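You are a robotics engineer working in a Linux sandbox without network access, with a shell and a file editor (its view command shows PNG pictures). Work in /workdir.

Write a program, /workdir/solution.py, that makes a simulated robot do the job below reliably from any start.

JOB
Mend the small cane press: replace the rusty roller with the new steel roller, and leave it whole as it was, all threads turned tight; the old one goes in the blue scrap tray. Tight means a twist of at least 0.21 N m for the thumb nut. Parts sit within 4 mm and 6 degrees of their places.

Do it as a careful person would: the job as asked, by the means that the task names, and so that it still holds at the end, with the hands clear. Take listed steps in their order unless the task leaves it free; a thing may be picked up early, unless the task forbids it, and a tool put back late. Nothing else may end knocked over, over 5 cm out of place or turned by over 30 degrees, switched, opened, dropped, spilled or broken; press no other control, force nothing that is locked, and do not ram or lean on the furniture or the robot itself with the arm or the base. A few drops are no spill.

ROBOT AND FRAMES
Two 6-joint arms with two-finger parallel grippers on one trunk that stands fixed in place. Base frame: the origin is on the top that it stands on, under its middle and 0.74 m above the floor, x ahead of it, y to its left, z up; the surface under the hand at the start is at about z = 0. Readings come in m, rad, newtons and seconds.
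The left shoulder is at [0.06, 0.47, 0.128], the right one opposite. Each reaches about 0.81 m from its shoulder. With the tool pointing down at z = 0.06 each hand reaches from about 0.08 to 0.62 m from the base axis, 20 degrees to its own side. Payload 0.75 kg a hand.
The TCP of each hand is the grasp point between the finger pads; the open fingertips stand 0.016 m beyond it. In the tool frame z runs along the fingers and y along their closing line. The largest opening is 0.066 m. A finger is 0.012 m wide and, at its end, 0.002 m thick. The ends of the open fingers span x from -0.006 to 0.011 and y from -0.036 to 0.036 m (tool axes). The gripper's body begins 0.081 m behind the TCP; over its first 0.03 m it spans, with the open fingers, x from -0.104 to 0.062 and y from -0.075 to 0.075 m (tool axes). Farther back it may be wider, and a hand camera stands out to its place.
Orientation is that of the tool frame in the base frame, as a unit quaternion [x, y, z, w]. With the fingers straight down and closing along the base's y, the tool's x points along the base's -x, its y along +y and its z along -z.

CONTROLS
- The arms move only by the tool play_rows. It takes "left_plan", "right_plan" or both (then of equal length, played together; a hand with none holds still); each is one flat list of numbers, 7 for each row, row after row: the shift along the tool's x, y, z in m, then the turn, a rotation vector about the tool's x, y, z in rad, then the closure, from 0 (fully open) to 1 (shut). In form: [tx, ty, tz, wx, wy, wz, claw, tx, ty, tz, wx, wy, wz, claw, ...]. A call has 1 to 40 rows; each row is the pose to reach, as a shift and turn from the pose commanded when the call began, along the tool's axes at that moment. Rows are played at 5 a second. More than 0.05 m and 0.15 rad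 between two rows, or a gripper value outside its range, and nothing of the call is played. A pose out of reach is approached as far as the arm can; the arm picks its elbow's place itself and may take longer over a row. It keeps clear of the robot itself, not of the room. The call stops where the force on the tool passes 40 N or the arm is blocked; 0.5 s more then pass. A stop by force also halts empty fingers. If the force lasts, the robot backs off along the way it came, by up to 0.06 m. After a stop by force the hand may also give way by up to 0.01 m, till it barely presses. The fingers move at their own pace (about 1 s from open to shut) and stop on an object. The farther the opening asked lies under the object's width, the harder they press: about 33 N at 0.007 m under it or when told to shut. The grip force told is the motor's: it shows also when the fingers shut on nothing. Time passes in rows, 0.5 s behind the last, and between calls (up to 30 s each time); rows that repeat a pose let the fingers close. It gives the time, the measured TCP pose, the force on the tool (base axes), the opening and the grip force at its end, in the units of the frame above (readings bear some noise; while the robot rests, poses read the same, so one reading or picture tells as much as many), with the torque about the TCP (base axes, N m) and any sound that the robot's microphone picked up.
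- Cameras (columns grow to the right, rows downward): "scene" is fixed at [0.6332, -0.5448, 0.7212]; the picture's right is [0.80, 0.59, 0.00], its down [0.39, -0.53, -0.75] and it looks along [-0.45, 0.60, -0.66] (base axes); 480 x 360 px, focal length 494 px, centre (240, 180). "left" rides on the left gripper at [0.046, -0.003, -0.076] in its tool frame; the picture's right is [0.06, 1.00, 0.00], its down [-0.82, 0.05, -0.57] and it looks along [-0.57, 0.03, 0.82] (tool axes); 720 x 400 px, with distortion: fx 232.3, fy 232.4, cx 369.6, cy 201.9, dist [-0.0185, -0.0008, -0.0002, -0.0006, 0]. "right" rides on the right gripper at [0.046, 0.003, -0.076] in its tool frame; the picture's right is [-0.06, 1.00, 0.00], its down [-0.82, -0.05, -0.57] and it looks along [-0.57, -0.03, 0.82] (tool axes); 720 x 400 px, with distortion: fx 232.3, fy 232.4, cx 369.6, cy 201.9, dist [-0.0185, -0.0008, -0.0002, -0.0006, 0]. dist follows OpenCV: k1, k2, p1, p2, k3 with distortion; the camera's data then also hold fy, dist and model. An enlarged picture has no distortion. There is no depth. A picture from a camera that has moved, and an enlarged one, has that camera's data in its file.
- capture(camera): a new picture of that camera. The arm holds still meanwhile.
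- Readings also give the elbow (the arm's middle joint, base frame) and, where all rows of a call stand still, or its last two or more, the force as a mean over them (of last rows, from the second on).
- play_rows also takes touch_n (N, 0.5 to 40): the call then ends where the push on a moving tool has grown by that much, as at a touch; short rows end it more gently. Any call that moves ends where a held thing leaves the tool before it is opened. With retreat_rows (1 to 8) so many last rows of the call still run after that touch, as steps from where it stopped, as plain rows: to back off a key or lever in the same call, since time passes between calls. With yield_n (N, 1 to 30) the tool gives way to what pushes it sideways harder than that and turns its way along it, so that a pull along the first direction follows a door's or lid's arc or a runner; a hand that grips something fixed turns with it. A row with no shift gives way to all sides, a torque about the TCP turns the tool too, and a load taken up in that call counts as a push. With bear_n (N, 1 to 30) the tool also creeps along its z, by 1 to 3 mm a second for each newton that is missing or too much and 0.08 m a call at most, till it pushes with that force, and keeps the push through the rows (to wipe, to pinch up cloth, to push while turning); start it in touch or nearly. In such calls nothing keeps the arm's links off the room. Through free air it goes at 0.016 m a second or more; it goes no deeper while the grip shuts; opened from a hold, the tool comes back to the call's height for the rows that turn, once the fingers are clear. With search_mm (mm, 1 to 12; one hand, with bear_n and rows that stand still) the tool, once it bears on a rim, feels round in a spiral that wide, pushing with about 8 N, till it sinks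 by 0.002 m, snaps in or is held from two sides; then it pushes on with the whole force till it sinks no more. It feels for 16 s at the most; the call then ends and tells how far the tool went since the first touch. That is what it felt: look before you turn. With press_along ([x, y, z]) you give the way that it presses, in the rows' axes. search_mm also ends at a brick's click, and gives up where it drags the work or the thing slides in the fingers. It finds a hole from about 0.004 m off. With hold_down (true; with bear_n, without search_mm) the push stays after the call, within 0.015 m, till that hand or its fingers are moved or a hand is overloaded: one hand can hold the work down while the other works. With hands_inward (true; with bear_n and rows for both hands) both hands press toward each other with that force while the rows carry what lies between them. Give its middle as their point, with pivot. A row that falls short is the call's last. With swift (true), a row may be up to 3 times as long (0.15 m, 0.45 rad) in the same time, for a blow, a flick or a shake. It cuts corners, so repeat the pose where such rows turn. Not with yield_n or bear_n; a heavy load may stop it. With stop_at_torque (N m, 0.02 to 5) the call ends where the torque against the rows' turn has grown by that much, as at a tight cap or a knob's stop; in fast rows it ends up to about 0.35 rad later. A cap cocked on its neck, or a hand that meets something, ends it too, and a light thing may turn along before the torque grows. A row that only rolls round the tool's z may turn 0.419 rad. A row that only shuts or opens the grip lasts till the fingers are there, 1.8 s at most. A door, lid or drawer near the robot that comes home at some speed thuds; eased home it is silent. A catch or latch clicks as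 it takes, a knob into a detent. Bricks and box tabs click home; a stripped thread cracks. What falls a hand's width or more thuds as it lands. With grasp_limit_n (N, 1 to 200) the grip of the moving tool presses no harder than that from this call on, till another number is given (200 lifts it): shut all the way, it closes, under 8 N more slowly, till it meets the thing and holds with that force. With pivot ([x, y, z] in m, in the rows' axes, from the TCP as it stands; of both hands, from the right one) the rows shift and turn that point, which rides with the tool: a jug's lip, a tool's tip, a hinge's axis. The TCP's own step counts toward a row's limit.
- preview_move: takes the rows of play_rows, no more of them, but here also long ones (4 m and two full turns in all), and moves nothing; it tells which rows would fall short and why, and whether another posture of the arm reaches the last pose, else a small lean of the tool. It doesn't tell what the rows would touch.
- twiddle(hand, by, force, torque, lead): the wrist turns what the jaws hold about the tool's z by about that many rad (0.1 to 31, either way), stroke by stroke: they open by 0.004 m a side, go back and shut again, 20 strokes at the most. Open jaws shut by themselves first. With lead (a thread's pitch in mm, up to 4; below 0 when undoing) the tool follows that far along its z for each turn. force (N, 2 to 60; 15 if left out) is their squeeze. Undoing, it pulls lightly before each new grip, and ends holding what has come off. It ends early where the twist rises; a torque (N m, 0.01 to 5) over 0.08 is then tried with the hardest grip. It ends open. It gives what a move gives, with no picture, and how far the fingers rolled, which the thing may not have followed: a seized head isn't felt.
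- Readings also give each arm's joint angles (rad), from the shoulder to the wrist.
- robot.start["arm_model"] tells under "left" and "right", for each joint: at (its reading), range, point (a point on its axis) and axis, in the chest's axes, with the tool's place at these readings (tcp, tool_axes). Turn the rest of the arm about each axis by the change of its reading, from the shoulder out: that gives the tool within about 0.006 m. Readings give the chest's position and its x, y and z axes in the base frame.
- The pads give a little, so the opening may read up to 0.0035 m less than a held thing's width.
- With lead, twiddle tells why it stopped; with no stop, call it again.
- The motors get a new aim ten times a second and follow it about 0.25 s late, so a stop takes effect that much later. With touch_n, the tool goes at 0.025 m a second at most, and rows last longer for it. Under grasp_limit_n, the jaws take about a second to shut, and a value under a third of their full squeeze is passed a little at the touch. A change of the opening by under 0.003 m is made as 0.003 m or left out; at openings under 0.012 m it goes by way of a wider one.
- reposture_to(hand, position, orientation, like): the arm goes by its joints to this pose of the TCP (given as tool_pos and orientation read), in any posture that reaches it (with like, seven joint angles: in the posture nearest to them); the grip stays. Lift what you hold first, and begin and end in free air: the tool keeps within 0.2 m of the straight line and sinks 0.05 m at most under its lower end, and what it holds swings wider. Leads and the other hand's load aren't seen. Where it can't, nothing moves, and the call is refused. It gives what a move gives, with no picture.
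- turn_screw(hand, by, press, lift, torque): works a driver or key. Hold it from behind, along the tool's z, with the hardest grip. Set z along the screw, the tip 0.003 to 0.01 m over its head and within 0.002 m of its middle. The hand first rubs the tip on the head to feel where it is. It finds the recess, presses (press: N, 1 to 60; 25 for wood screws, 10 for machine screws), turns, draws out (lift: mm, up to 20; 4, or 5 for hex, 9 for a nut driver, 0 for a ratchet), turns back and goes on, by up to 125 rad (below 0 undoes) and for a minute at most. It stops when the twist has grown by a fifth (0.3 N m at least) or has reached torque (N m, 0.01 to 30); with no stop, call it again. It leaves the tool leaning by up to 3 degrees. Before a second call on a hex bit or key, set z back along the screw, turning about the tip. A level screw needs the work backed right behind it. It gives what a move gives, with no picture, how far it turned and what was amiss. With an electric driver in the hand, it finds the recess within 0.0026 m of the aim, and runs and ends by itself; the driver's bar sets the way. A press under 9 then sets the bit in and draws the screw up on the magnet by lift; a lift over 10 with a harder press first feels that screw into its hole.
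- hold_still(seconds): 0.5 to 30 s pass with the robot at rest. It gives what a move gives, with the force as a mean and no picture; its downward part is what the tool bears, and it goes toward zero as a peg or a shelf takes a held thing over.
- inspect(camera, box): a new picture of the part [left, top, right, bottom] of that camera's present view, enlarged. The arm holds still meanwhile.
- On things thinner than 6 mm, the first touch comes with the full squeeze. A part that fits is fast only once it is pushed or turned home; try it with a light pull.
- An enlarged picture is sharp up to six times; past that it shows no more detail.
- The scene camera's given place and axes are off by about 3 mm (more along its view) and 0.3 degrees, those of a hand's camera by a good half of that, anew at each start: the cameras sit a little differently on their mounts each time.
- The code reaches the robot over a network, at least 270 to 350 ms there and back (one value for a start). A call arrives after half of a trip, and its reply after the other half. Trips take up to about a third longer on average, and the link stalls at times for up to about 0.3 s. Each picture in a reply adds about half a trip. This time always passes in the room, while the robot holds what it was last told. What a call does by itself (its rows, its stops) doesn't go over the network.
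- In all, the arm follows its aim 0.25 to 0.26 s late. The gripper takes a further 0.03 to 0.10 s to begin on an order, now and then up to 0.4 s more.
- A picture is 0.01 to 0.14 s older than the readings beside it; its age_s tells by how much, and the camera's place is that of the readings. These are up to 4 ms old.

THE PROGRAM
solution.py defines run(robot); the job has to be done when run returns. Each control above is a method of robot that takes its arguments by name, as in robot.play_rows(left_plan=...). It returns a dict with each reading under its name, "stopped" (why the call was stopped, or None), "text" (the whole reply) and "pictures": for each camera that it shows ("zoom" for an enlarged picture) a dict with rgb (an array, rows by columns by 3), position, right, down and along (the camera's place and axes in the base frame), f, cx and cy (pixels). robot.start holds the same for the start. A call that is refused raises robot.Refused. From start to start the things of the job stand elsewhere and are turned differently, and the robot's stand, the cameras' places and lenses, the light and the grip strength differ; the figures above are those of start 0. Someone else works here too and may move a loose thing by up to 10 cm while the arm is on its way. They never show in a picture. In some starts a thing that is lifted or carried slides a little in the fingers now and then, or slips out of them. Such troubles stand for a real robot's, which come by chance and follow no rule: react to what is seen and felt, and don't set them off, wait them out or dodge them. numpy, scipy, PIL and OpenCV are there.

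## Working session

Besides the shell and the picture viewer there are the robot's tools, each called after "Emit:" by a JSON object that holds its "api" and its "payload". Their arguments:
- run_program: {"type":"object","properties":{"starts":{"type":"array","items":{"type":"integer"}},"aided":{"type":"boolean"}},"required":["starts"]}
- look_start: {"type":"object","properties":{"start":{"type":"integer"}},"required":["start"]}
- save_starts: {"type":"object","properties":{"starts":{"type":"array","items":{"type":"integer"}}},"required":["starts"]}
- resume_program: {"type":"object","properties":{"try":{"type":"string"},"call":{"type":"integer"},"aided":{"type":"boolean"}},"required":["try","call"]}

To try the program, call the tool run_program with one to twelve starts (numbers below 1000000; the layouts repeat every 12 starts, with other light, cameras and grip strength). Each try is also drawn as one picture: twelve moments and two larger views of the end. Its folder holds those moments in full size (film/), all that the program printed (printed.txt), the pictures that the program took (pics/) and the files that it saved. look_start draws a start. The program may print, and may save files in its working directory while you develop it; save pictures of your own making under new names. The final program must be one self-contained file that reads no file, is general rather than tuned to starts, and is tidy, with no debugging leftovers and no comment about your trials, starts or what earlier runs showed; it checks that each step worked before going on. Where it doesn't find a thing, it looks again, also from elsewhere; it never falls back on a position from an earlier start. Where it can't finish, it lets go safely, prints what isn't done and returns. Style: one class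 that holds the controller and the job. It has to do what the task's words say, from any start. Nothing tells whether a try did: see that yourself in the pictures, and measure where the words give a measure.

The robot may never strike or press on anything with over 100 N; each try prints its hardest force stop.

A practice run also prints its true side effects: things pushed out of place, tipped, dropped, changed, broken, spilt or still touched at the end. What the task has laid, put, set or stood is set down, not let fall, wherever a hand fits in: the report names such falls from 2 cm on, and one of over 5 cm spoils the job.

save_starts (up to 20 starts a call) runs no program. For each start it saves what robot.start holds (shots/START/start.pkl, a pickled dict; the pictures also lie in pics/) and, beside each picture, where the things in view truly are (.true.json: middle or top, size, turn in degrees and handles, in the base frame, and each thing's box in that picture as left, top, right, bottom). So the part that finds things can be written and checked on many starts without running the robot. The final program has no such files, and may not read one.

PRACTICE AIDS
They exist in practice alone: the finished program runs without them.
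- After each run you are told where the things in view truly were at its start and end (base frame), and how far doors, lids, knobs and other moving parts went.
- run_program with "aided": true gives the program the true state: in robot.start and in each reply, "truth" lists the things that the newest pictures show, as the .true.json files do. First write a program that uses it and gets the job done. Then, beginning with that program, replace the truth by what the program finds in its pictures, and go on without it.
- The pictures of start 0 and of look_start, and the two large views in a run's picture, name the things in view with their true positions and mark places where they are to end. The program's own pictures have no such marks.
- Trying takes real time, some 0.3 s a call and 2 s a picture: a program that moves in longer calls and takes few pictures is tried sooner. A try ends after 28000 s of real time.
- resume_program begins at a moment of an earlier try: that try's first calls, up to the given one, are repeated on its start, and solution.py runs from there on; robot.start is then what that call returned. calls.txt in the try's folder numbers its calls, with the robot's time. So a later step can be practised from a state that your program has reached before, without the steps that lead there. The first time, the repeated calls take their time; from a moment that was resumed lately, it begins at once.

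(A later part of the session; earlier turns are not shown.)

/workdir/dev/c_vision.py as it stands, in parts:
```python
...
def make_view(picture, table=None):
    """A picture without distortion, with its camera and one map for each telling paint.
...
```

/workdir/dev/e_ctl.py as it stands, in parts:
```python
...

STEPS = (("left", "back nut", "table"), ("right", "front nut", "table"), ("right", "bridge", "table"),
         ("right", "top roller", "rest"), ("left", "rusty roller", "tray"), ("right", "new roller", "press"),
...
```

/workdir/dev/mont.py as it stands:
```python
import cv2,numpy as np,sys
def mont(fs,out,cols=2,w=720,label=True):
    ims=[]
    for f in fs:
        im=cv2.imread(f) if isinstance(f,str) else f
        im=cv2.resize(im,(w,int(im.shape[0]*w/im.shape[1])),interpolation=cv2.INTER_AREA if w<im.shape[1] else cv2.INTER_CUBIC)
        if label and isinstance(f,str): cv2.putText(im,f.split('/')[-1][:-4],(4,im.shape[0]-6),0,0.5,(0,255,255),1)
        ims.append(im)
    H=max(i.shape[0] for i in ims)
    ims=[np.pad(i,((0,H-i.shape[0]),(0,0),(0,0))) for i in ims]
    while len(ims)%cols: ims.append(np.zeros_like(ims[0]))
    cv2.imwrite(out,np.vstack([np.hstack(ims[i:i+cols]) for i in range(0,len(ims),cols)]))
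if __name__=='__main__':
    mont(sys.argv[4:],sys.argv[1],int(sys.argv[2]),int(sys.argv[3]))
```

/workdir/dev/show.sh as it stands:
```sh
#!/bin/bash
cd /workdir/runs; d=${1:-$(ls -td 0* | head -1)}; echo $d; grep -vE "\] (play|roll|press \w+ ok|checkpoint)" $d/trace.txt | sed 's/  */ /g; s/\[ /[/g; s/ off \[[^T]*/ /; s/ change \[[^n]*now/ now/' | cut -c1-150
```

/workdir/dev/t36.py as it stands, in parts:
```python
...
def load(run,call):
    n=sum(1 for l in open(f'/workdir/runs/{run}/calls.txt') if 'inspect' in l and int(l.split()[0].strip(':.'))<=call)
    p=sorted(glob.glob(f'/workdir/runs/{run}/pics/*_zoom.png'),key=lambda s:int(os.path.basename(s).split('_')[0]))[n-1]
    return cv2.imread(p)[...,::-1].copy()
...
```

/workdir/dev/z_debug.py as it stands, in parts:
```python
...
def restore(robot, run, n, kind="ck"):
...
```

```bash
cd /workdir/dev; ./show.sh 030_start36 | awk -F'[][]' '$2>=70 && $2<=135' | sed 's/front nut //' | cut -c1-120 | head -20; cd ../runs; for s in 37 38 39 40 41 42 43 44 45 46 47; do echo $s $(grep -E "SETBACK|tightened" 030_start$s/trace.txt | sed 's/ T\[.*//; s/SETBACK the //; s/tightened .* nut//; s/calls.*//' | tr '\n' ';'); done; grep -E "(right|left) .*(press|fingers)|fingers right|press right" 030_start36/trace.txt | sed 's/  */ /g' | head -8 | cut -c1-120; ls 030_start36/s0[89]* 030_start36/s10* | head -20 | xargs -n1 basename | tr '\n' ' '
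```

```text
[72] sight left back nut fit 0.75 least 0.73 paint 0.99 len 441 at [104.9 128.4 2. ] yaw 120.1 
[74] fingers right [0.9 1.3 2.4] [-0.1 -0.1 -0.3] 0.9212096130036797
[88] sight right REJECTED fit 0.69 least 0.68 paint 0.00 len 571 at [24.2 -58. 150.3] yaw 0.2 
[88] SETBACK the is not where it was 
[94] sight right REJECTED fit 0.76 least 0.75 paint 0.00 len 293 at [23.8 -58.7 151. ] yaw 0.2 
[94] sight right REJECTED fit 0.23 least 0.20 paint 0.00 len 234 at [6.4 -114.8 6. ] yaw -156.6 
[96] sight right REJECTED fit 0.75 least 0.74 paint 0.00 len 370 at [23.6 -58.3 150. ] yaw 0.3 
[96] sight right REJECTED fit 0.28 least 0.26 paint 0.00 len 200 at [-15.8 -105.2 15.5] yaw 135.4 
[98] sight right REJECTED fit 0.83 least 0.80 paint 0.00 len 340 at [24.1 -57.9 151.5] yaw 0.1 
[98] sight right REJECTED fit 0.53 least 0.33 paint 0.02 len 98 at [96.9 111.5 15.5] yaw 155.7 
[100] sight right none 
[100] sight right REJECTED fit 0.37 least 0.36 paint 0.00 len 91 at [-1.5 -108. 6.1] yaw 180.0 
[102] sight right none 
[102] sight right REJECTED fit 0.32 least 0.31 paint 0.00 len 228 at [-0.7 -114.2 25.5] yaw 157.0 
[104] sight right none 
[104] sight right REJECTED fit 0.38 least 0.26 paint 0.00 len 72 at [-50.7 -311.3 15.7] yaw -160.5 
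[106] sight right none 
[106] sight right REJECTED fit 0.24 least 0.15 paint 0.00 len 95 at [157. -241.9 25.4] yaw -139.4 
[110] sight left fit 0.72 least 0.69 paint 0.84 len 334 at [23.8 -57.4 150.1] yaw -0.1 
[110] sight left fit 0.30 least 0.29 paint 0.67 len 100 at [39.8 -183.2 15.6] yaw 114.9 
37 [438] 0.41 ;[500] 0.38 ;
38 [447] 0.40 ;[512] 0.38 ;
39 [446] 0.38 ;[514] 0.38 ;
40 [452] 0.39 ;[523] 0.38 ;
41 [477] 0.39 ;[546] 0.40 ;
42 [289] right hand was stopped on its way ;[370] right hand was stopped on its way ;[520] 0.38 ;[591] 0.39 ;
43 [157] right hand was stopped on its way ;[473] 0.39 ;[544] 0.38 ;
44 [498] 0.38 ;[569] 0.40 ;
45 [465] 0.40 ;[532] 0.38 ;
46 [464] 0.38 ;[534] 0.39 ;
47 [323] new roller does not go down to its place ;[491] 0.42 ;[555] 0.38 ;
[74] fingers right [0.9 1.3 2.4] [-0.1 -0.1 -0.3] 0.9212096130036797
[78] press right ok fit 0.82 len 1807 change [-0.8 4.3 -2.9] [-0.6 -0.1 -4.5]
[80] press right ok fit 0.81 len 2484 change [ 0.2 1.1 -0.1] [0.1 0.3 0. ]
[82] press right ok fit 0.78 len 1638 change [1.1 0.1 0.3] [0.3 0.1 0.1]
[84] press right ok fit 0.83 len 1999 change [ 0.1 0.1 -0.3] [-0. -0. 0.]
[87] press right ok fit 0.84 len 1430 change [ 0. -0.2 0.2] [-0.1 -0. 0. ]
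[117] press right ok fit 0.82 len 1411 change [0.3 0.1 0.2] [ 0. -0.1 0.1]
[147] press right ok fit 0.85 len 1354 change [-0.1 -0.1 0. ] [-0. 0.1 0. ]
s080_020_press_80.jpg s082_021_press_77.jpg s084_022_press_83.jpg s087_023_press_83.jpg s088_024_frontnut_68.jpg s094_025_frontnut_76.jpg s094_026_frontnut_22.jpg s096_027_frontnut_75.jpg s096_028_frontnut_27.jpg s098_029_frontnut_83.jpg s098_030_frontnut_53.jpg s100_031_frontnut.jpg s100_032_frontnut_36.jpg s102_033_frontnut.jpg s102_034_frontnut_32.jpg s104_035_frontnut.jpg s104_036_frontnut_38.jpg s106_037_frontnut.jpg s106_038_frontnut_24.jpg 
```

```bash
cd /workdir/dev; cat > t37.py <<'E'
from off import *
for d in sorted(glob.glob('/workdir/runs/0[13][08]_start*')):
    run=os.path.basename(d); ck=sorted(glob.glob(d+'/ck*.pkl'))[0]
    m=restore(None,run,int(ck[-7:-4])); print(run[4:].ljust(8),*[str(np.round(m.tints[c],2)).ljust(20) for c in ('scene','left','right')])
E
python3 t37.py; cd ../runs/030_start36; ls pics | head -4; python3 ../../dev/mont.py /tmp/b.png 2 600 pics/000_right.png pics/000_left.png s088*.jpg s072*.jpg && echo made
```

```text
000_left.json
000_left.png
000_right.json
000_right.png
madeTraceback (most recent call last):
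  File "/workdir/dev/t37.py", line 4, in <module>
    m=restore(None,run,int(ck[-7:-4])); print(run[4:].ljust(8),*[str(np.round(m.tints[c],2)).ljust(20) for c in ('scene','left','right')])
  File "sol", line 1607, in restore
TypeError: 'types.SimpleNamespace' object is not iterable
```

View /tmp/b.png

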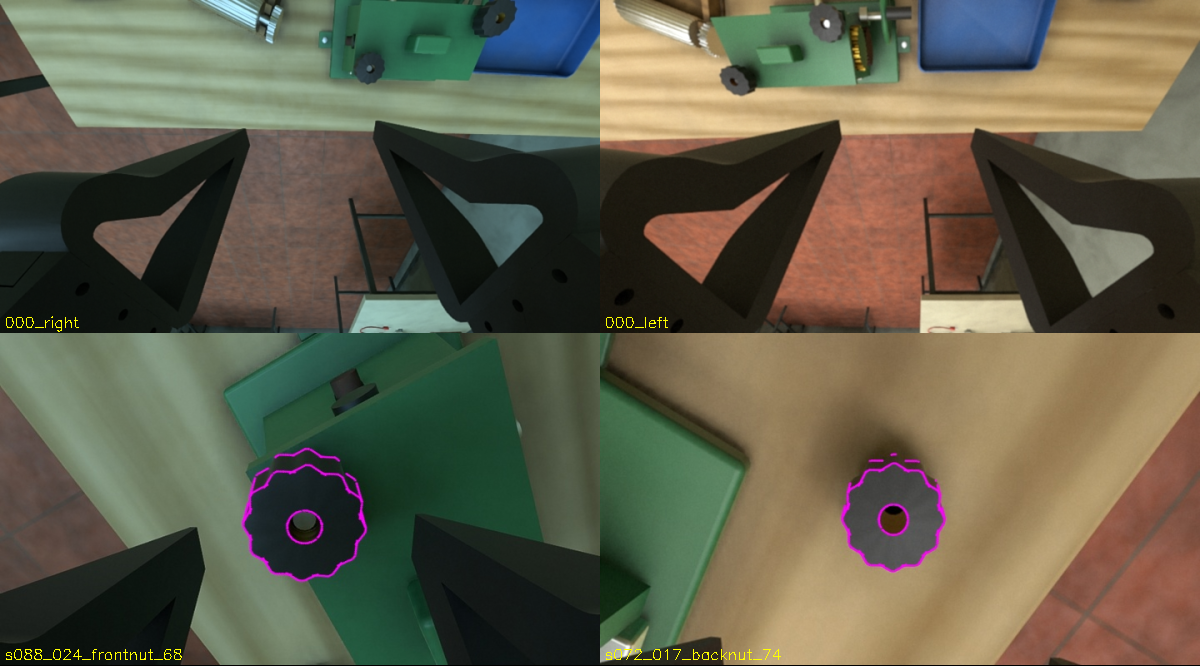

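```bash
cd /workdir/dev; cat > t37.py <<'E'
from off import *
for d in sorted(glob.glob('/workdir/runs/030_start*')+glob.glob('/workdir/runs/018_start*')):
    out=[]
    for c in ('scene','left','right'):
        p=json.load(open(f'{d}/pics/000_{c}.json')); p['rgb']=cv2.imread(f'{d}/pics/000_{c}.png')[...,::-1].copy()
        out.append(str(np.round(make_view(p).table,2)).ljust(22))
    print(d[-2:],*out)
E
python3 t37.py
```

```text
13 [-0.29  0.19  0.35]    [-0.23  0.23  0.34]    [-0.18  0.19  0.34]   
14 [-0.4   0.22  0.42]    [-0.09  0.21  0.36]    [-0.26  0.19  0.36]   
16 [-0.37  0.21  0.4 ]    [-0.22  0.17  0.34]    [-0.29  0.19  0.35]   
17 [-0.37  0.22  0.44]    [-0.24  0.19  0.37]    [-0.1   0.21  0.41]   
20 [-0.34  0.17  0.36]    [-0.06  0.19  0.31]    [-0.47  0.18  0.32]   
21 [-0.4   0.18  0.38]    [-0.14  0.15  0.32]    [-0.14  0.22  0.38]   
22 [-0.39  0.22  0.38]    [-0.27  0.17  0.39]    [-0.09  0.2   0.36]   
23 [-0.38  0.2   0.38]    [-0.2   0.14  0.28]    [-0.17  0.16  0.32]   
24 [-0.21  0.18  0.33]    [0.03 0.15 0.29]       [-0.3   0.14  0.29]   
27 [-0.38  0.16  0.38]    [-0.22  0.17  0.34]    [-0.29  0.2   0.39]   
30 [-0.29  0.17  0.38]    [-0.1   0.17  0.33]    [-0.15  0.16  0.35]   
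31 [-0.37  0.24  0.39]    [-0.24  0.19  0.34]    [-0.22  0.2   0.36]   
36 [-0.43  0.16  0.35]    [-0.17  0.14  0.3 ]    [-1.81  0.04  0.81]   
37 [-0.24  0.16  0.35]    [-0.14  0.1   0.31]    [-0.31  0.2   0.36]   
38 [-0.36  0.16  0.34]    [-0.14  0.18  0.32]    [-0.2   0.19  0.34]   
39 [-0.41  0.2   0.36]    [-0.17  0.17  0.33]    [-0.4   0.16  0.35]   
40 [-0.5   0.12  0.32]    [-0.31  0.14  0.29]    [-0.32  0.16  0.3 ]   
41 [-0.41  0.2   0.4 ]    [-0.19  0.19  0.35]    [-0.04  0.19  0.38]   
42 [-0.31  0.14  0.34]    [-0.16  0.14  0.29]    [-0.27  0.16  0.34]   
43 [-0.22  0.22  0.4 ]    [-0.15  0.14  0.34]    [-0.5   0.2   0.36]   
44 [-0.39  0.18  0.37]    [-0.32  0.17  0.32]    [-0.11  0.16  0.33]   
45 [-0.31  0.21  0.38]    [-0.18  0.17  0.34]    [-0.25  0.2   0.38]   
46 [-0.32  0.19  0.37]    [-0.19  0.2   0.33]    [-0.19  0.17  0.32]   
47 [-0.39  0.22  0.4 ]    [-0.18  0.19  0.36]    [-0.22  0.21  0.35]   
```

```bash
cd /workdir/dev && wc -l a_core.py b_models.py c_vision.py d_arm.py e_ctl.py f_job.py && cat a_core.py b_models.py
```

```text
  126 a_core.py
  126 b_models.py
  253 c_vision.py
   89 d_arm.py
  357 e_ctl.py
  534 f_job.py
 1485 total
"""Mend the cane press: swap the rusty roller for the new one and close the press again."""
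from contextlib import suppress
from types import SimpleNamespace as Record

import cv2
import numpy as np
from scipy.spatial import ConvexHull
from scipy.spatial.transform import Rotation

MM, DEG = 1e-3, np.pi / 180


# ---------------------------------------------------------------- poses (4 x 4) and twists (shift, rotation vector)

def frame(position=(0, 0, 0), axes=None):
    pose = np.eye(4)
    pose[:3, 3] = position
    if axes is not None:
        pose[:3, :3] = axes
    return pose


def turn(axis, angle):
    return frame(axes=Rotation.from_euler(axis, angle).as_matrix())


def shift(x=0.0, y=0.0, z=0.0):
    return frame((x, y, z))


def at(x, y, z):
    """A shift given in mm."""
    return frame(np.array([x, y, z]) * MM)


def inverse(pose):
    return frame(-pose[:3, :3].T @ pose[:3, 3], pose[:3, :3].T)


def apply(pose, points):
    return np.asarray(points) @ pose[:3, :3].T + pose[:3, 3]


def widened(points, margin):
    return np.vstack([points + (x, y, 0) for x in (-margin, margin) for y in (-margin, margin)])


def from_twist(twist):
    return frame(twist[:3], Rotation.from_rotvec(twist[3:]).as_matrix())


def to_twist(pose):
    return np.r_[pose[:3, 3], Rotation.from_matrix(pose[:3, :3]).as_rotvec()]


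def heading(pose):
    return np.arctan2(pose[1, 0], pose[0, 0])


def adjoint(pose):
    axes = pose[:3, :3]
    return np.block([[axes, np.cross(pose[:3, 3], axes.T).T], [np.zeros((3, 3)), axes]])


def spread(pose, millimetres, degrees):
    """Covariance of a pose that is unsure by so much along and about its own axes, alike or axis by axis."""
    root = adjoint(pose) * np.r_[np.ones(3) * millimetres * MM, np.ones(3) * degrees * DEG]
    return root @ root.T


def carry(pose, covariance):
    return adjoint(pose) @ covariance @ adjoint(pose).T


# ---------------------------------------------------------------- shapes, as unions of convex solids given in mm

GREEN, DARK, BLUE, RUST, WOOD, STEEL, BRASS, PLAIN = range(8)


def box(x0, x1, y0, y1, z0, z1, radius=0):
    bevel = ((1, 0.414, 0.414), (0.414, 1, 0.414), (0.414, 0.414, 1)) if radius else ((0, 0, 0),)
    return np.array([(x + sx * radius * (a - 1), y + sy * radius * (b - 1), z + sz * radius * (c - 1))
                     for x, sx in ((x0, -1), (x1, 1)) for y, sy in ((y0, -1), (y1, 1))
                     for z, sz in ((z0, -1), (z1, 1)) for a, b, c in bevel], float)


def rod(axis, centre, radius, start, end, sides=20):
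    angle = np.arange(sides) * 2 * np.pi / sides
    ring = np.c_[np.cos(angle), np.sin(angle)] * radius * 2 / (1 + np.cos(np.pi / sides)) + centre
    return np.vstack([np.insert(ring, axis, a, 1) for a in (start, end)])


def slab(outline_xz, y0, y1):
    return np.array([(x, y, z) for x, z in outline_xz for y in (y0, y1)], float)


def moved(solids, pose):
    return [(apply(pose, points * MM) / MM, paint, weight) for points, paint, weight in solids]


def shape(solids):
    """Planes and edges of (points, paint, weight of its edges) solids; one of weight 0 only hides."""
    planes, edges, normals, owner, corners = [], [], [], [], []
    for index, (points, _, _) in enumerate(solids):
        hull = ConvexHull(np.asarray(points) * MM)
        faces, first = hull.equations, sum(map(len, corners))
        planes.append(faces[np.unique(np.round(faces, 5) + 0.0, axis=0, return_index=True)[1]])
        for i, (triangle, neighbours) in enumerate(zip(hull.simplices, hull.neighbors)):
            for corner, j in enumerate(neighbours):
                if j > i and faces[i, :3] @ faces[j, :3] < 0.9999:
                    edges.append(np.delete(triangle, corner) + first)
                    normals.append((faces[i, :3], faces[j, :3]))
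                    owner.append(index)
        corners.append(hull.points)
    normals = np.array(normals)
    return Record(planes=np.vstack(planes), starts=np.cumsum([0] + [len(p) for p in planes[:-1]]), solids=corners,
                  corners=np.vstack(corners), edges=np.array(edges), normals=normals, owner=np.array(owner),
                  sharp=(normals[:, 0] * normals[:, 1]).sum(1) < 0.66, paint=np.array([s[1] for s in solids]),
                  weight=np.array([s[2] for s in solids], float))


def clearance(body, pose, points):
    """A low estimate of how far the nearest of some points lies outside a shape."""
    heights = apply(inverse(pose), points) @ body.planes[:, :3].T + body.planes[:, 3]
    return np.maximum.reduceat(heights, body.starts, 1).min()


def press_solids():
    """The frame of the press: z up from the table, y along the rollers toward the hand wheel."""
    solids = [(box(-60, 60, -85, 115, 0, 12, 2), GREEN, 1), (box(47.6, 49.6, -51.4, 51.4, 13, 35.4), PLAIN, 1),
              (box(-49.6, 47.6, -51.4, 51.4, 12, 35.3), PLAIN, 0), (rod(1, (-34, 55), 30, 94, 104, 12), GREEN, 0),
              (rod(1, (-34, 55), 9, 60, 100, 8), STEEL, 0), (rod(1, (-20, 72), 8, 100, 136, 8), DARK, 0),
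              (box(-12, 12, -107, -85, 0, 3), GREEN, 1), (box(-12, 12, 115, 137, 0, 3), GREEN, 1),
              (rod(2, (0, -97), 4.5, 3, 6, 12), STEEL, 1), (rod(2, (0, 127), 4.5, 3, 6, 12), STEEL, 1)]
    for side in (1, -1):
        faces = (52 * side, 64 * side)
        solids += [(slab([(-46, 12), (46, 12), (41.3, 60), (-41.3, 60)], *faces), GREEN, 1)]
        for s in (1, -1):
            solids += [(slab([(6.4 * s, 60), (41.3 * s, 60), (36 * s, 114), (6.4 * s, 114)], *faces), GREEN, 1),
                       (slab([(8.4 * s, 114), (36 * s, 114), (36 * s, 142), (11.4 * s, 142), (8.4 * s, 137)], *faces), GREEN, 1)]
        stud = (-24 * side, 58 * side)
        solids += [(np.vstack([rod(2, stud, 3.9, 142, 166.7, 12), rod(2, stud, 2.9, 166.7, 167.7, 12)]), STEEL, 1)]
    return solids


def roller_solids(journal, paint, gear_paint):
    barrel = np.vstack([rod(1, (0, 0), 22.35, -48, 48, 24), rod(1, (0, 0), 20.4, -50, 50, 24)])
    return [(barrel, paint, 1), (rod(1, (0, 0), journal, -70.2, 68.3, 16), paint, 1),
            (rod(1, (0, 0), 24.2, 68.3, 78.3), gear_paint, 0.3)]


def bridge_solids():
    """The origin is the middle of the plate's upper face."""
    tongue = [(-5.4, -25.3), (5.4, -25.3), (7.7, -19), (-7.7, -19), (7.7, -8), (-7.7, -8)]
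    return [(box(-36, 36, -72, 72, -8, 0), GREEN, 1), (box(-7.8, 7.8, -17.8, 17.8, -3, 26, 2.9), GREEN, 1),
            (slab(tongue, 52, 64), PLAIN, 1), (slab(tongue, -64, -52), PLAIN, 1),
            (rod(2, (24, -58), 4.9, -1, 0.05, 16), PLAIN, 1), (rod(2, (-24, 58), 4.9, -1, 0.05, 16), PLAIN, 1)]


def nut_solids():
    """The origin is the middle of the hub's foot."""
    lobes = [np.array([(15.5 * np.cos(a), 15.5 * np.sin(a), z) for lobe in range(first, 360, 60)
                       for a in (lobe + np.array([-2.2, 2.2])) * DEG for z in (9.6, 24)]) for first in (0, 30)]
    return [(six, DARK, 0.7) for six in lobes] + [(rod(2, (0, 0), 8, 0, 9.6), BRASS, 0.5),
                                                  (rod(2, (0, 0), 4.4, -0.05, 24.05), PLAIN, 1)]


def rest_solids():
    """The origin is under its middle; x points to the notch of the new roller."""
    solids = [(box(-105, 105, -70.3, 66.3, 0, 5.4), WOOD, 1)]
    for rail in ((53.3, 63), (-63, -53.3)):
        solids += [(box(-100, 100, *rail, 5.4, 29.8), WOOD, 1)]
        solids += [(box(notch + 9 * s, notch + 20 * s, *rail, 29.8, 40.8), WOOD, 1) for notch in (-78, 0, 78) for s in (1, -1)]
    return solids


def tray_solids():
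    arc = np.linspace(0, np.pi / 2, 4)
    return [(np.array([(sx * (55 - inset + 10 * np.cos(a)), sy * (90 - inset + 10 * np.sin(a)), z) for inset, z in ((4, 0), (0, 35))
                       for sx in (1, -1) for sy in (1, -1) for a in arc]), BLUE, 1)]


def trunk_solids():
    """The robot's pole and the feet of its arms."""
    solids = [(rod(2, (0, 0), 50, 0, 90, 12), PLAIN, 0), (rod(2, (0, 0), 20, 0, 600, 8), PLAIN, 0)]
    return solids + [(rod(2, (60, y), radius, 0, top, 12), DARK, 0) for y in (-470, 470) for radius, top in ((105, 12), (60, 160))]


def finger_solids(gap):
    """The two fingers in the tool's frame."""
    wedge = ((14.8, (-1.9, 8.1), (0, 1.6)), (-35, (-20, 17.7), (5, 24.7)))
    root = ((-35, (-23, 24), (5, 26)), (-62, (-31, 28), (5, 28)))
    return [(np.array([(x, side * (gap / MM / 2 + y), z) for z, xs, ys in part for x in xs for y in ys]), DARK, weight)
            for side in (1, -1) for part, weight in ((wedge, 1), (root, 0))]


def palm_solids():
    """The gripper's body in the tool's frame: rail, camera housing, camera and wrist."""
    return [(box(*size), DARK, 0) for size in ((-33, 33, -75, 75, -111, -70), (-104, -30, -22, 22, -145, -81),
                                               (33, 62, -9, 9, -95, -74), (-35, 35, -35, 35, -220, -111))]


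def hand_points(gap):
    """Points all over the hand, for checking that it has room."""
    shares = np.linspace(0, 1, 7)[:, None, None, None]
    return np.vstack([np.unique((shares * points + (1 - shares) * points[:, None]).reshape(-1, 3).round(), axis=0)
                      for points, _, _ in finger_solids(gap) + palm_solids()[:3]]) * MM


def fixture(solids, paint, symmetry, pose=None):
    return Record(kind="fixture", solids=solids, paint=paint, symmetry=symmetry, base="table", pose=pose, lies=[np.eye(4)])


def roller(journal, paint, gear_paint, height, notch, ahead, leeway):
    return Record(kind="roller", solids=roller_solids(journal, paint, gear_paint), paint=paint, symmetry=1, weight=3.0,
                  base="press", pose=at(0, 0, height), seat=at(0, -0.7, height), entry=(164 - height) * MM,
                  grip=(0, ahead, 1), width=41.8 * MM, play=((3, 0.08, 3.5), (0.1, 2.5, 0.12)), leeway=leeway,
                  shelf="rest", notch=at(notch, 0, 30 + journal), lies=[at(0, 0, 23.5) @ turn("x", 1.4 * DEG)])


def bridge():
    return Record(kind="bridge", solids=bridge_solids(), paint=GREEN, symmetry=2, weight=1.0,
                  base="press", pose=at(0, 0, 150), seat=at(0, 0, 150), entry=27 * MM,
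                  grip=(0, 0, 19), width=15.4 * MM, play=((3, 0.3, 3.5), (0.4, 2.5, 0.5)), leeway=(8, 8),
                  shelf="table", lies=[at(0, 0, 25.3), at(0, 0, 24.7) @ turn("y", 29.5 * DEG)])


def nut(x, y):
    """A toppled nut is righted by way of its lies, each of which the hand can turn into the one before."""
    toppled = ((0, 0), (6, 48), (15.5, 90), (25.4, 120), (24, 180))
    return Record(kind="nut", solids=nut_solids(), paint=DARK, symmetry=12, weight=0.3,
                  base="press", pose=at(x, y, 150), seat=at(x, y, 150), entry=19 * MM,
                  grip=(0, 0, 23), width=29.5 * MM, play=((3, 0.3, 3.5), (1, 3, 9)), leeway=(3, 4),
                  shelf="table", lies=[at(0, 0, z) @ turn("x", tip * DEG) for z, tip in toppled], tight=True)


def catalogue():
    """All things, each with the base that it is on and its pose there; the lies are the ways it can rest on the table.

    A part's seat is its pose in the press, its entry how far above that it may first touch, and its shelf where it waits
    meanwhile. Its play is how it can shift and turn in the fingers, and its leeway how far it may have done so and still
    be fitted, both in mm and degrees."""
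    things = {"press": fixture(press_solids(), GREEN, 1), "tray": fixture(tray_solids(), BLUE, 2),
              "rest": fixture(rest_solids(), WOOD, 1), "trunk": fixture(trunk_solids(), DARK, 1, np.eye(4)),
              "rusty roller": roller(6, RUST, RUST, 66, -78, 1, (4, 4)), "new roller": roller(6, STEEL, STEEL, 66, 78, 6, (4, 4)),
              "top roller": roller(8, DARK, PLAIN, 116, 0, 6, (8, 8)), "bridge": bridge(),
              "front nut": nut(24, -58), "back nut": nut(-24, 58)}
    things["new roller"].base, things["new roller"].pose = "rest", things["new roller"].notch
    for thing in things.values():
        thing.shape, thing.lost, thing.measured = shape(thing.solids), False, True
        thing.unpainted = shape([(points, PLAIN, weight) for points, _, weight in thing.solids])
    return things
```

```bash
cd /workdir/dev && cat c_vision.py
```

```text
# ---------------------------------------------------------------- finding a shape in a picture

CELL = 0.005
TABLE = np.stack(np.meshgrid(np.arange(0, 0.5, CELL), np.arange(-0.55, 0.55, CELL), 0.0, indexing="ij"), -1)[:, :, 0]


def ramp(value, low, high):
    return np.clip((value - low) / (high - low), 0, 1)


def camera_pose(picture):
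    axes = np.array([picture["right"], picture["down"], picture["along"]], float).T
    return frame(picture["position"], Rotation.from_matrix(axes).as_matrix())


def make_view(picture, table=None):
    """A picture without distortion, with its camera and one map for each telling paint.

    Paints are told by how they differ from the table; its colour is taken from this picture unless it is given."""
    rgb = np.asarray(picture["rgb"], np.float32) / 255
    view = Record(f=picture["f"], centre=np.array([picture["cx"], picture["cy"]]) - 0.5, size=np.array(rgb.shape[1::-1]),
                  pose=camera_pose(picture), tone=np.sqrt(cv2.GaussianBlur(rgb, (0, 0), 0.6) + 0.01), rgb=picture["rgb"])
    red, green, blue = np.moveaxis(np.log(cv2.GaussianBlur(rgb, (0, 0), 1.0) + 0.04), 2, 0)
    colour = np.dstack([np.maximum(red, green), red - green, green - blue])
    if table is None:
        samples, inside = on_table(view, colour, TABLE[:70, 30:-30])
        samples = samples[inside & (samples[..., 1] > 0.03) & (samples[..., 2] > 0.1)]
        table = np.median(samples[samples[:, 0] > np.percentile(samples[:, 0], 95) - 0.5], 0)
    light, redness, yellowness = np.moveaxis(colour - table.astype(np.float32), 2, 0)
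    is_green = ramp(np.minimum(table[1] - 0.2 - colour[..., 1], colour[..., 2]), 0.02, 0.2)
    is_blue = ramp(-colour[..., 2], 0.10, 0.30)
    drab = (1 - is_green) * (1 - is_blue)
    is_rust = ramp(-light, 0.1, 0.45) * ramp(redness, 0.08, 0.17)
    is_dark = ramp(-light, 0.4, 0.75) * drab * (1 - ramp(redness, 0.02, 0.1))
    is_wood = ramp(redness, 0.025, 0.075) * ramp(yellowness, -0.08, 0.02)
    is_steel = ramp(-redness, 0.03, 0.1) * ramp(light, -0.6, -0.3) * drab
    is_brass = ramp(yellowness, 0.2, 0.45)
    view.cues = np.dstack([is_green, is_dark, is_blue, is_rust, is_wood, is_steel, is_brass]).astype(np.float32)
    view.bare = ((np.abs(redness) < 0.07) & (np.abs(yellowness) < 0.16) & (light > -0.55)).astype(np.float32)
    view.table = table
    return view


def on_table(view, image, points):
    """What a map of the picture shows at a grid of points, and which of them lie within it."""
    pixels = project(view, apply(inverse(view.pose), points))
    return sample(image, pixels), (pixels > 0).all(2) & (pixels < view.size).all(2)


def project(view, points):
    return points[..., :2] / np.maximum(points[..., 2:], 1e-3) * view.f + view.centre


def rays(view, pixels):
    return np.concatenate([(pixels - view.centre) / view.f, np.ones(pixels.shape[:-1] + (1,))], -1)


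def sample(image, pixels):
    pixels = pixels.astype(np.float32)
    return cv2.remap(image, pixels[..., 0], pixels[..., 1], cv2.INTER_LINEAR, borderMode=cv2.BORDER_REPLICATE)


def cast(scene, directions):
    """Depth, paint and normal of what each ray meets first among (shape, pose in the camera)."""
    depth, paint, normal = np.full(len(directions), 9.0), np.full(len(directions), -1), np.zeros((len(directions), 3))
    for body, pose in scene:
        normals = body.planes[:, :3] @ pose[:3, :3].T
        slope = (directions @ normals.T).astype(np.float32)
        slope[slope == 0] = 1e-9
        reach = (normals @ pose[:3, 3] - body.planes[:, 3]).astype(np.float32) / slope
        entries = np.where(slope < 0, reach, -9)
        enter = np.maximum.reduceat(entries, body.starts, 1)
        enter[(enter > np.minimum.reduceat(np.where(slope > 0, reach, 9), body.starts, 1)) | (enter < 0)] = 9
        first = enter.min(1)
        hit = first < depth
        depth[hit], paint[hit] = first[hit], body.paint[enter[hit].argmin(1)]
        normal[hit] = normals[np.abs(entries[hit] - first[hit, None]).argmin(1)]
    return depth, paint, normal


def outline(view, body, pose, others=(), count=500, margin=-3):
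    """Points on the visible edges of a shape, with their normals in the picture and the paint on both sides."""
    corners = apply(pose, body.corners)
    a, b = corners[body.edges[:, 0]], corners[body.edges[:, 1]]
    front = np.einsum("efk,ek->ef", body.normals @ pose[:3, :3].T, a) < 0
    drawn = (front[:, 0] != front[:, 1]) | (body.sharp & front.any(1))
    drawn &= (body.weight[body.owner] > 0) & (a[:, 2] > 0.01) & (b[:, 2] > 0.01)
    if not drawn.any():
        return None
    a, b, weight, rounded = a[drawn], b[drawn], body.weight[body.owner[drawn]], ~body.sharp[drawn]
    along = project(view, b) - project(view, a)
    length = np.hypot(*along.T) + 1e-9
    run = np.cumsum(np.minimum(length, 900))
    step = np.clip(run[-1] / (2 * count), 1.5, 4000 / count)
    marks = np.arange(0, run[-1], step)
    edge = np.searchsorted(run, marks)
    points = b[edge] + (a - b)[edge] * ((run[edge] - marks) / np.minimum(length, 900)[edge])[:, None]
    pixels = project(view, points)
    inside = (pixels > -margin).all(1) & (pixels < view.size - 1 + margin).all(1)
    edge, points, pixels = edge[inside], points[inside], pixels[inside]
    normal = np.c_[-along[edge, 1], along[edge, 0]] / length[edge, None]
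    probes = np.vstack([pixels, pixels - 2 * normal, pixels + 2 * normal])
    depth, paint, facing = (x.reshape((3, len(edge)) + x.shape[1:])
                            for x in cast([(body, pose), *others], rays(view, probes)))
    slack = 0.0007 + points[:, 2] * 8 / view.f
    seen = (paint[1] != paint[2]) | ((facing[1] * facing[2]).sum(1) < 0.8) | (np.abs(depth[1] - depth[2]) > 3 * slack)
    seen &= (depth[0] > points[:, 2] - 0.0007) & (np.minimum(depth[1], depth[2]) > points[:, 2] - slack - 0.01 * rounded[edge])
    if seen.sum() < 12:
        return None
    sign = (paint[2, seen, None] == np.arange(PLAIN)) * 1.0 - (paint[1, seen, None] == np.arange(PLAIN))
    plain = np.where(paint[1, seen] == paint[2, seen], 0.4, 1.0)
    return Record(points=points[seen], pixels=pixels[seen], normal=normal[seen], sign=sign, step=step,
                  weight=weight[edge[seen]] * plain)


def normal_jacobian(view, points, normal):
    """Pixels by which points move along their normals for each twist of the shape in the camera's frame."""
    slope = np.c_[normal, -(normal * points[:, :2]).sum(1) / points[:, 2]] * view.f / points[:, 2:]
    return np.c_[slope, np.cross(points, slope)]


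def contrast(tone_step, cue_step, sign):
    """From 0 to 1: how much a step in the picture looks like the edge that is expected there."""
    plain = np.minimum(np.linalg.norm(tone_step, axis=-1) / 0.12, 1)
    told = np.clip((cue_step * sign).sum(-1) * 1.5, -0.3, 1)
    return np.where(sign.any(-1), 0.35 * plain + 0.65 * told, 0.7 * plain)


def search(view, edges, covariance, tries=2500):
    """The twist within the covariance that lays the edges best on the picture, by a beam search from coarse to fine."""
    random = np.random.default_rng(1)
    rows = np.vstack([normal_jacobian(view, edges.points, np.tile(n, (len(edges.points), 1))) for n in np.eye(2)])
    motion = rows.T @ rows / len(rows)
    stiffness = np.linalg.inv(covariance)
    reach = np.sqrt(np.trace(motion @ covariance))
    extent = np.sqrt(abs(np.linalg.eigvalsh(np.cov(edges.pixels.T))[0]))
    scale = float(np.clip(min(reach / 2.5, extent / 2.5), 1.2, 10))
    twists = np.vstack([np.zeros(6), random.normal(size=(tries, 6)) @ np.linalg.cholesky(covariance).T * 1.2])
    while True:
        tone, cues = (cv2.GaussianBlur(m, (0, 0), 0.6 * scale) for m in (view.tone, view.cues))
        root = np.linalg.cholesky(np.linalg.inv(stiffness + 3 * motion / scale ** 2))
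        for _ in range(3):
            moved = edges.points @ Rotation.from_rotvec(twists[:, 3:]).as_matrix().transpose(0, 2, 1)
            pixels = project(view, moved + twists[:, None, :3])
            before, behind = pixels - scale * edges.normal, pixels + scale * edges.normal
            score = contrast(sample(tone, behind) - sample(tone, before), sample(cues, behind) - sample(cues, before),
                             edges.sign) @ edges.weight / edges.weight.sum()
            score -= 0.004 * np.einsum("ki,ij,kj->k", twists, stiffness, twists)
            beam = []
            for twist in twists[np.argsort(-score)[:300]]:
                if len(beam) < 12 and all((twist - b) @ motion @ (twist - b) > (0.5 * scale) ** 2 for b in beam):
                    beam.append(twist)
            parents = np.repeat(beam, np.r_[100, 50, np.full(10, 25)][:len(beam)], 0)
            twists = np.vstack([beam, parents + random.normal(size=parents.shape) @ root.T])
        if scale < 1.6:
            return beam[0]
        scale /= 1.6


def match(view, edges, reach):
    """For each edge point, how far along its normal the picture's edge lies, and how clear that is."""
    offsets = np.arange(-reach - 2, reach + 3)
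    tangent = edges.normal[:, ::-1] * (1, -1)
    lines = [edges.pixels[:, None] + offsets[:, None] * edges.normal[:, None] + s * tangent[:, None] for s in (-1.5, 0, 1.5)]
    tone, cues = (sum(sample(m, line) for line in lines) / 3 for m in (view.tone, view.cues))
    slope = np.linalg.norm(tone[:, 2:] - tone[:, :-2], axis=2)
    middle = slope[:, 1:-1]
    told = np.clip(((cues[:, 4:] - cues[:, :-4]) * edges.sign[:, None]).sum(2) * 1.5, -0.3, 1)
    merit = ((middle >= slope[:, :-2]) & (middle > slope[:, 2:])) * np.minimum(middle, 0.15) ** 0.7 * (0.4 + told)
    merit *= np.exp(-0.5 * (offsets[2:-2] / (0.6 * reach)) ** 2)
    index, best = np.arange(len(merit)), merit.argmax(1)
    left, peak, right = (slope[index, best + k] for k in range(3))
    offset = offsets[best + 2] + 0.5 * (left - right) / np.minimum(left - 2 * peak + right, -1e-6)
    clear = ramp(peak, 0.012, 0.06) * (merit[index, best] > 0)
    return np.where(clear > 0, offset, 0), clear


def locate(view, body, guess, covariance, others=(), tries=2500):
    """Pose of a shape in the camera's frame near a guess, with its covariance and the share of edges that fit.

    A shape that lies shifted along its sides still fits these, so the share is also given for its weaker direction."""
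    edges = outline(view, body, guess, others, 160)
    if edges is None:
        return None
    pose = from_twist(search(view, edges, covariance, tries)) @ guess
    stiffness = np.linalg.inv(covariance)
    for reach in (5, 3, 2, 2):
        edges = outline(view, body, pose, others)
        if edges is None:
            return None
        offset, clear = match(view, edges, reach)
        rows, strayed, step = normal_jacobian(view, edges.points, edges.normal), to_twist(pose @ inverse(guess)), np.zeros(6)
        for _ in range(4):
            miss = offset - rows @ step
            weight = edges.weight * clear / (1 + (miss / (0.35 * reach)) ** 2) ** 2 * min(edges.step / 6, 1)
            information = rows.T @ (rows * weight[:, None])
            step = np.linalg.solve(information + stiffness, rows.T @ (weight * offset) - stiffness @ strayed)
        pose = from_twist(step) @ pose
    agrees, telling = ramp(clear, 0, 0.5) * (np.abs(miss) < 0.8), (rows[:, :3] @ pose[:3, :2]) ** 2 + 1e-9
    telling *= (edges.weight / telling.sum(1))[:, None]
    return Record(pose=pose, covariance=np.linalg.inv(information / 4 + stiffness), fit=np.average(agrees, weights=edges.weight),
                  least=(agrees @ telling / telling.sum(0)).min(), length=edges.weight.sum() * edges.step, edges=edges)


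def depth_map(view, scene, step=6):
    """Depth of the known shapes at every few pixels."""
    pixels = np.dstack(np.meshgrid(*(np.arange(0, n + step, step) for n in view.size)))
    return cast(scene, rays(view, pixels.reshape(-1, 2)))[0].reshape(pixels.shape[:2]).astype(np.float32), step


def sweep(view, body, stances, low, high, others, grid):
    """The likeliest poses of a shape that has one of the stances anywhere between two corners of the table."""
    to_camera, (hidden, step), blurred, best = inverse(view.pose), depth_map(view, others), {}, []
    counts = np.maximum(np.ceil(np.subtract(high, low) / 0.15), 1).astype(int)
    cell = np.subtract(high, low) / counts
    offsets = np.dstack(np.meshgrid(*(np.arange(-c / 2, c / 2, grid) + grid / 2 for c in cell), 0)).reshape(-1, 3)
    for index in np.ndindex(*counts):
        middle = shift(*(low + (np.array(index) + 0.5) * cell))
        distance = (to_camera @ middle)[2, 3]
        if distance < 0.04:
            continue
        scale = 1.5 ** np.clip(np.round(np.log(0.7 * grid * view.f / distance) / np.log(1.5)), 1, 7)
        if scale not in blurred:
            blurred[scale] = [cv2.GaussianBlur(m, (0, 0), 0.6 * scale) for m in (view.tone, view.cues)]
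        tone, cues = blurred[scale]
        for stance in stances:
            edges = outline(view, body, to_camera @ middle @ stance, count=70, margin=np.inf)
            if edges is None:
                continue
            points = edges.points + (offsets @ to_camera[:3, :3].T)[:, None]
            pixels = project(view, points)
            before, behind = pixels - scale * edges.normal, pixels + scale * edges.normal
            score = contrast(sample(tone, behind) - sample(tone, before), sample(cues, behind) - sample(cues, before), edges.sign)
            seen = (pixels > 0).all(2) & (pixels < view.size).all(2) & (sample(hidden, pixels / step) > points[..., 2])
            score = np.where(seen, score, 0.15) @ edges.weight / edges.weight.sum()
            best += [(score[k], shift(*offsets[k]) @ middle @ stance) for k in np.argsort(-score)[:3]]
    kept = []
    for _, pose in sorted(best, key=lambda entry: -entry[0]):
        if len(kept) < 8 and all(np.abs(apply(pose, body.corners) - apply(k, body.corners)).max() > 3 * grid for k in kept):
            kept.append(pose)
    return kept


def painted(view, body, pose, others):
    """How well, from 0 to 1, the visible faces of a shape show their paints in the picture."""
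    pixels = np.clip(project(view, apply(pose, body.corners)), 0, view.size - 1)
    pixels = np.dstack(np.meshgrid(*np.linspace(pixels.min(0), pixels.max(0), 32).T))
    directions = rays(view, pixels.reshape(-1, 2))
    depth, paints, _ = cast([(body, pose)], directions)
    seen = np.flatnonzero((paints != PLAIN) & (depth < cast(others, directions)[0]))
    return float(sample(view.cues, pixels).reshape(-1, PLAIN)[seen, paints[seen]].mean()) if len(seen) > 8 else 0.0
```

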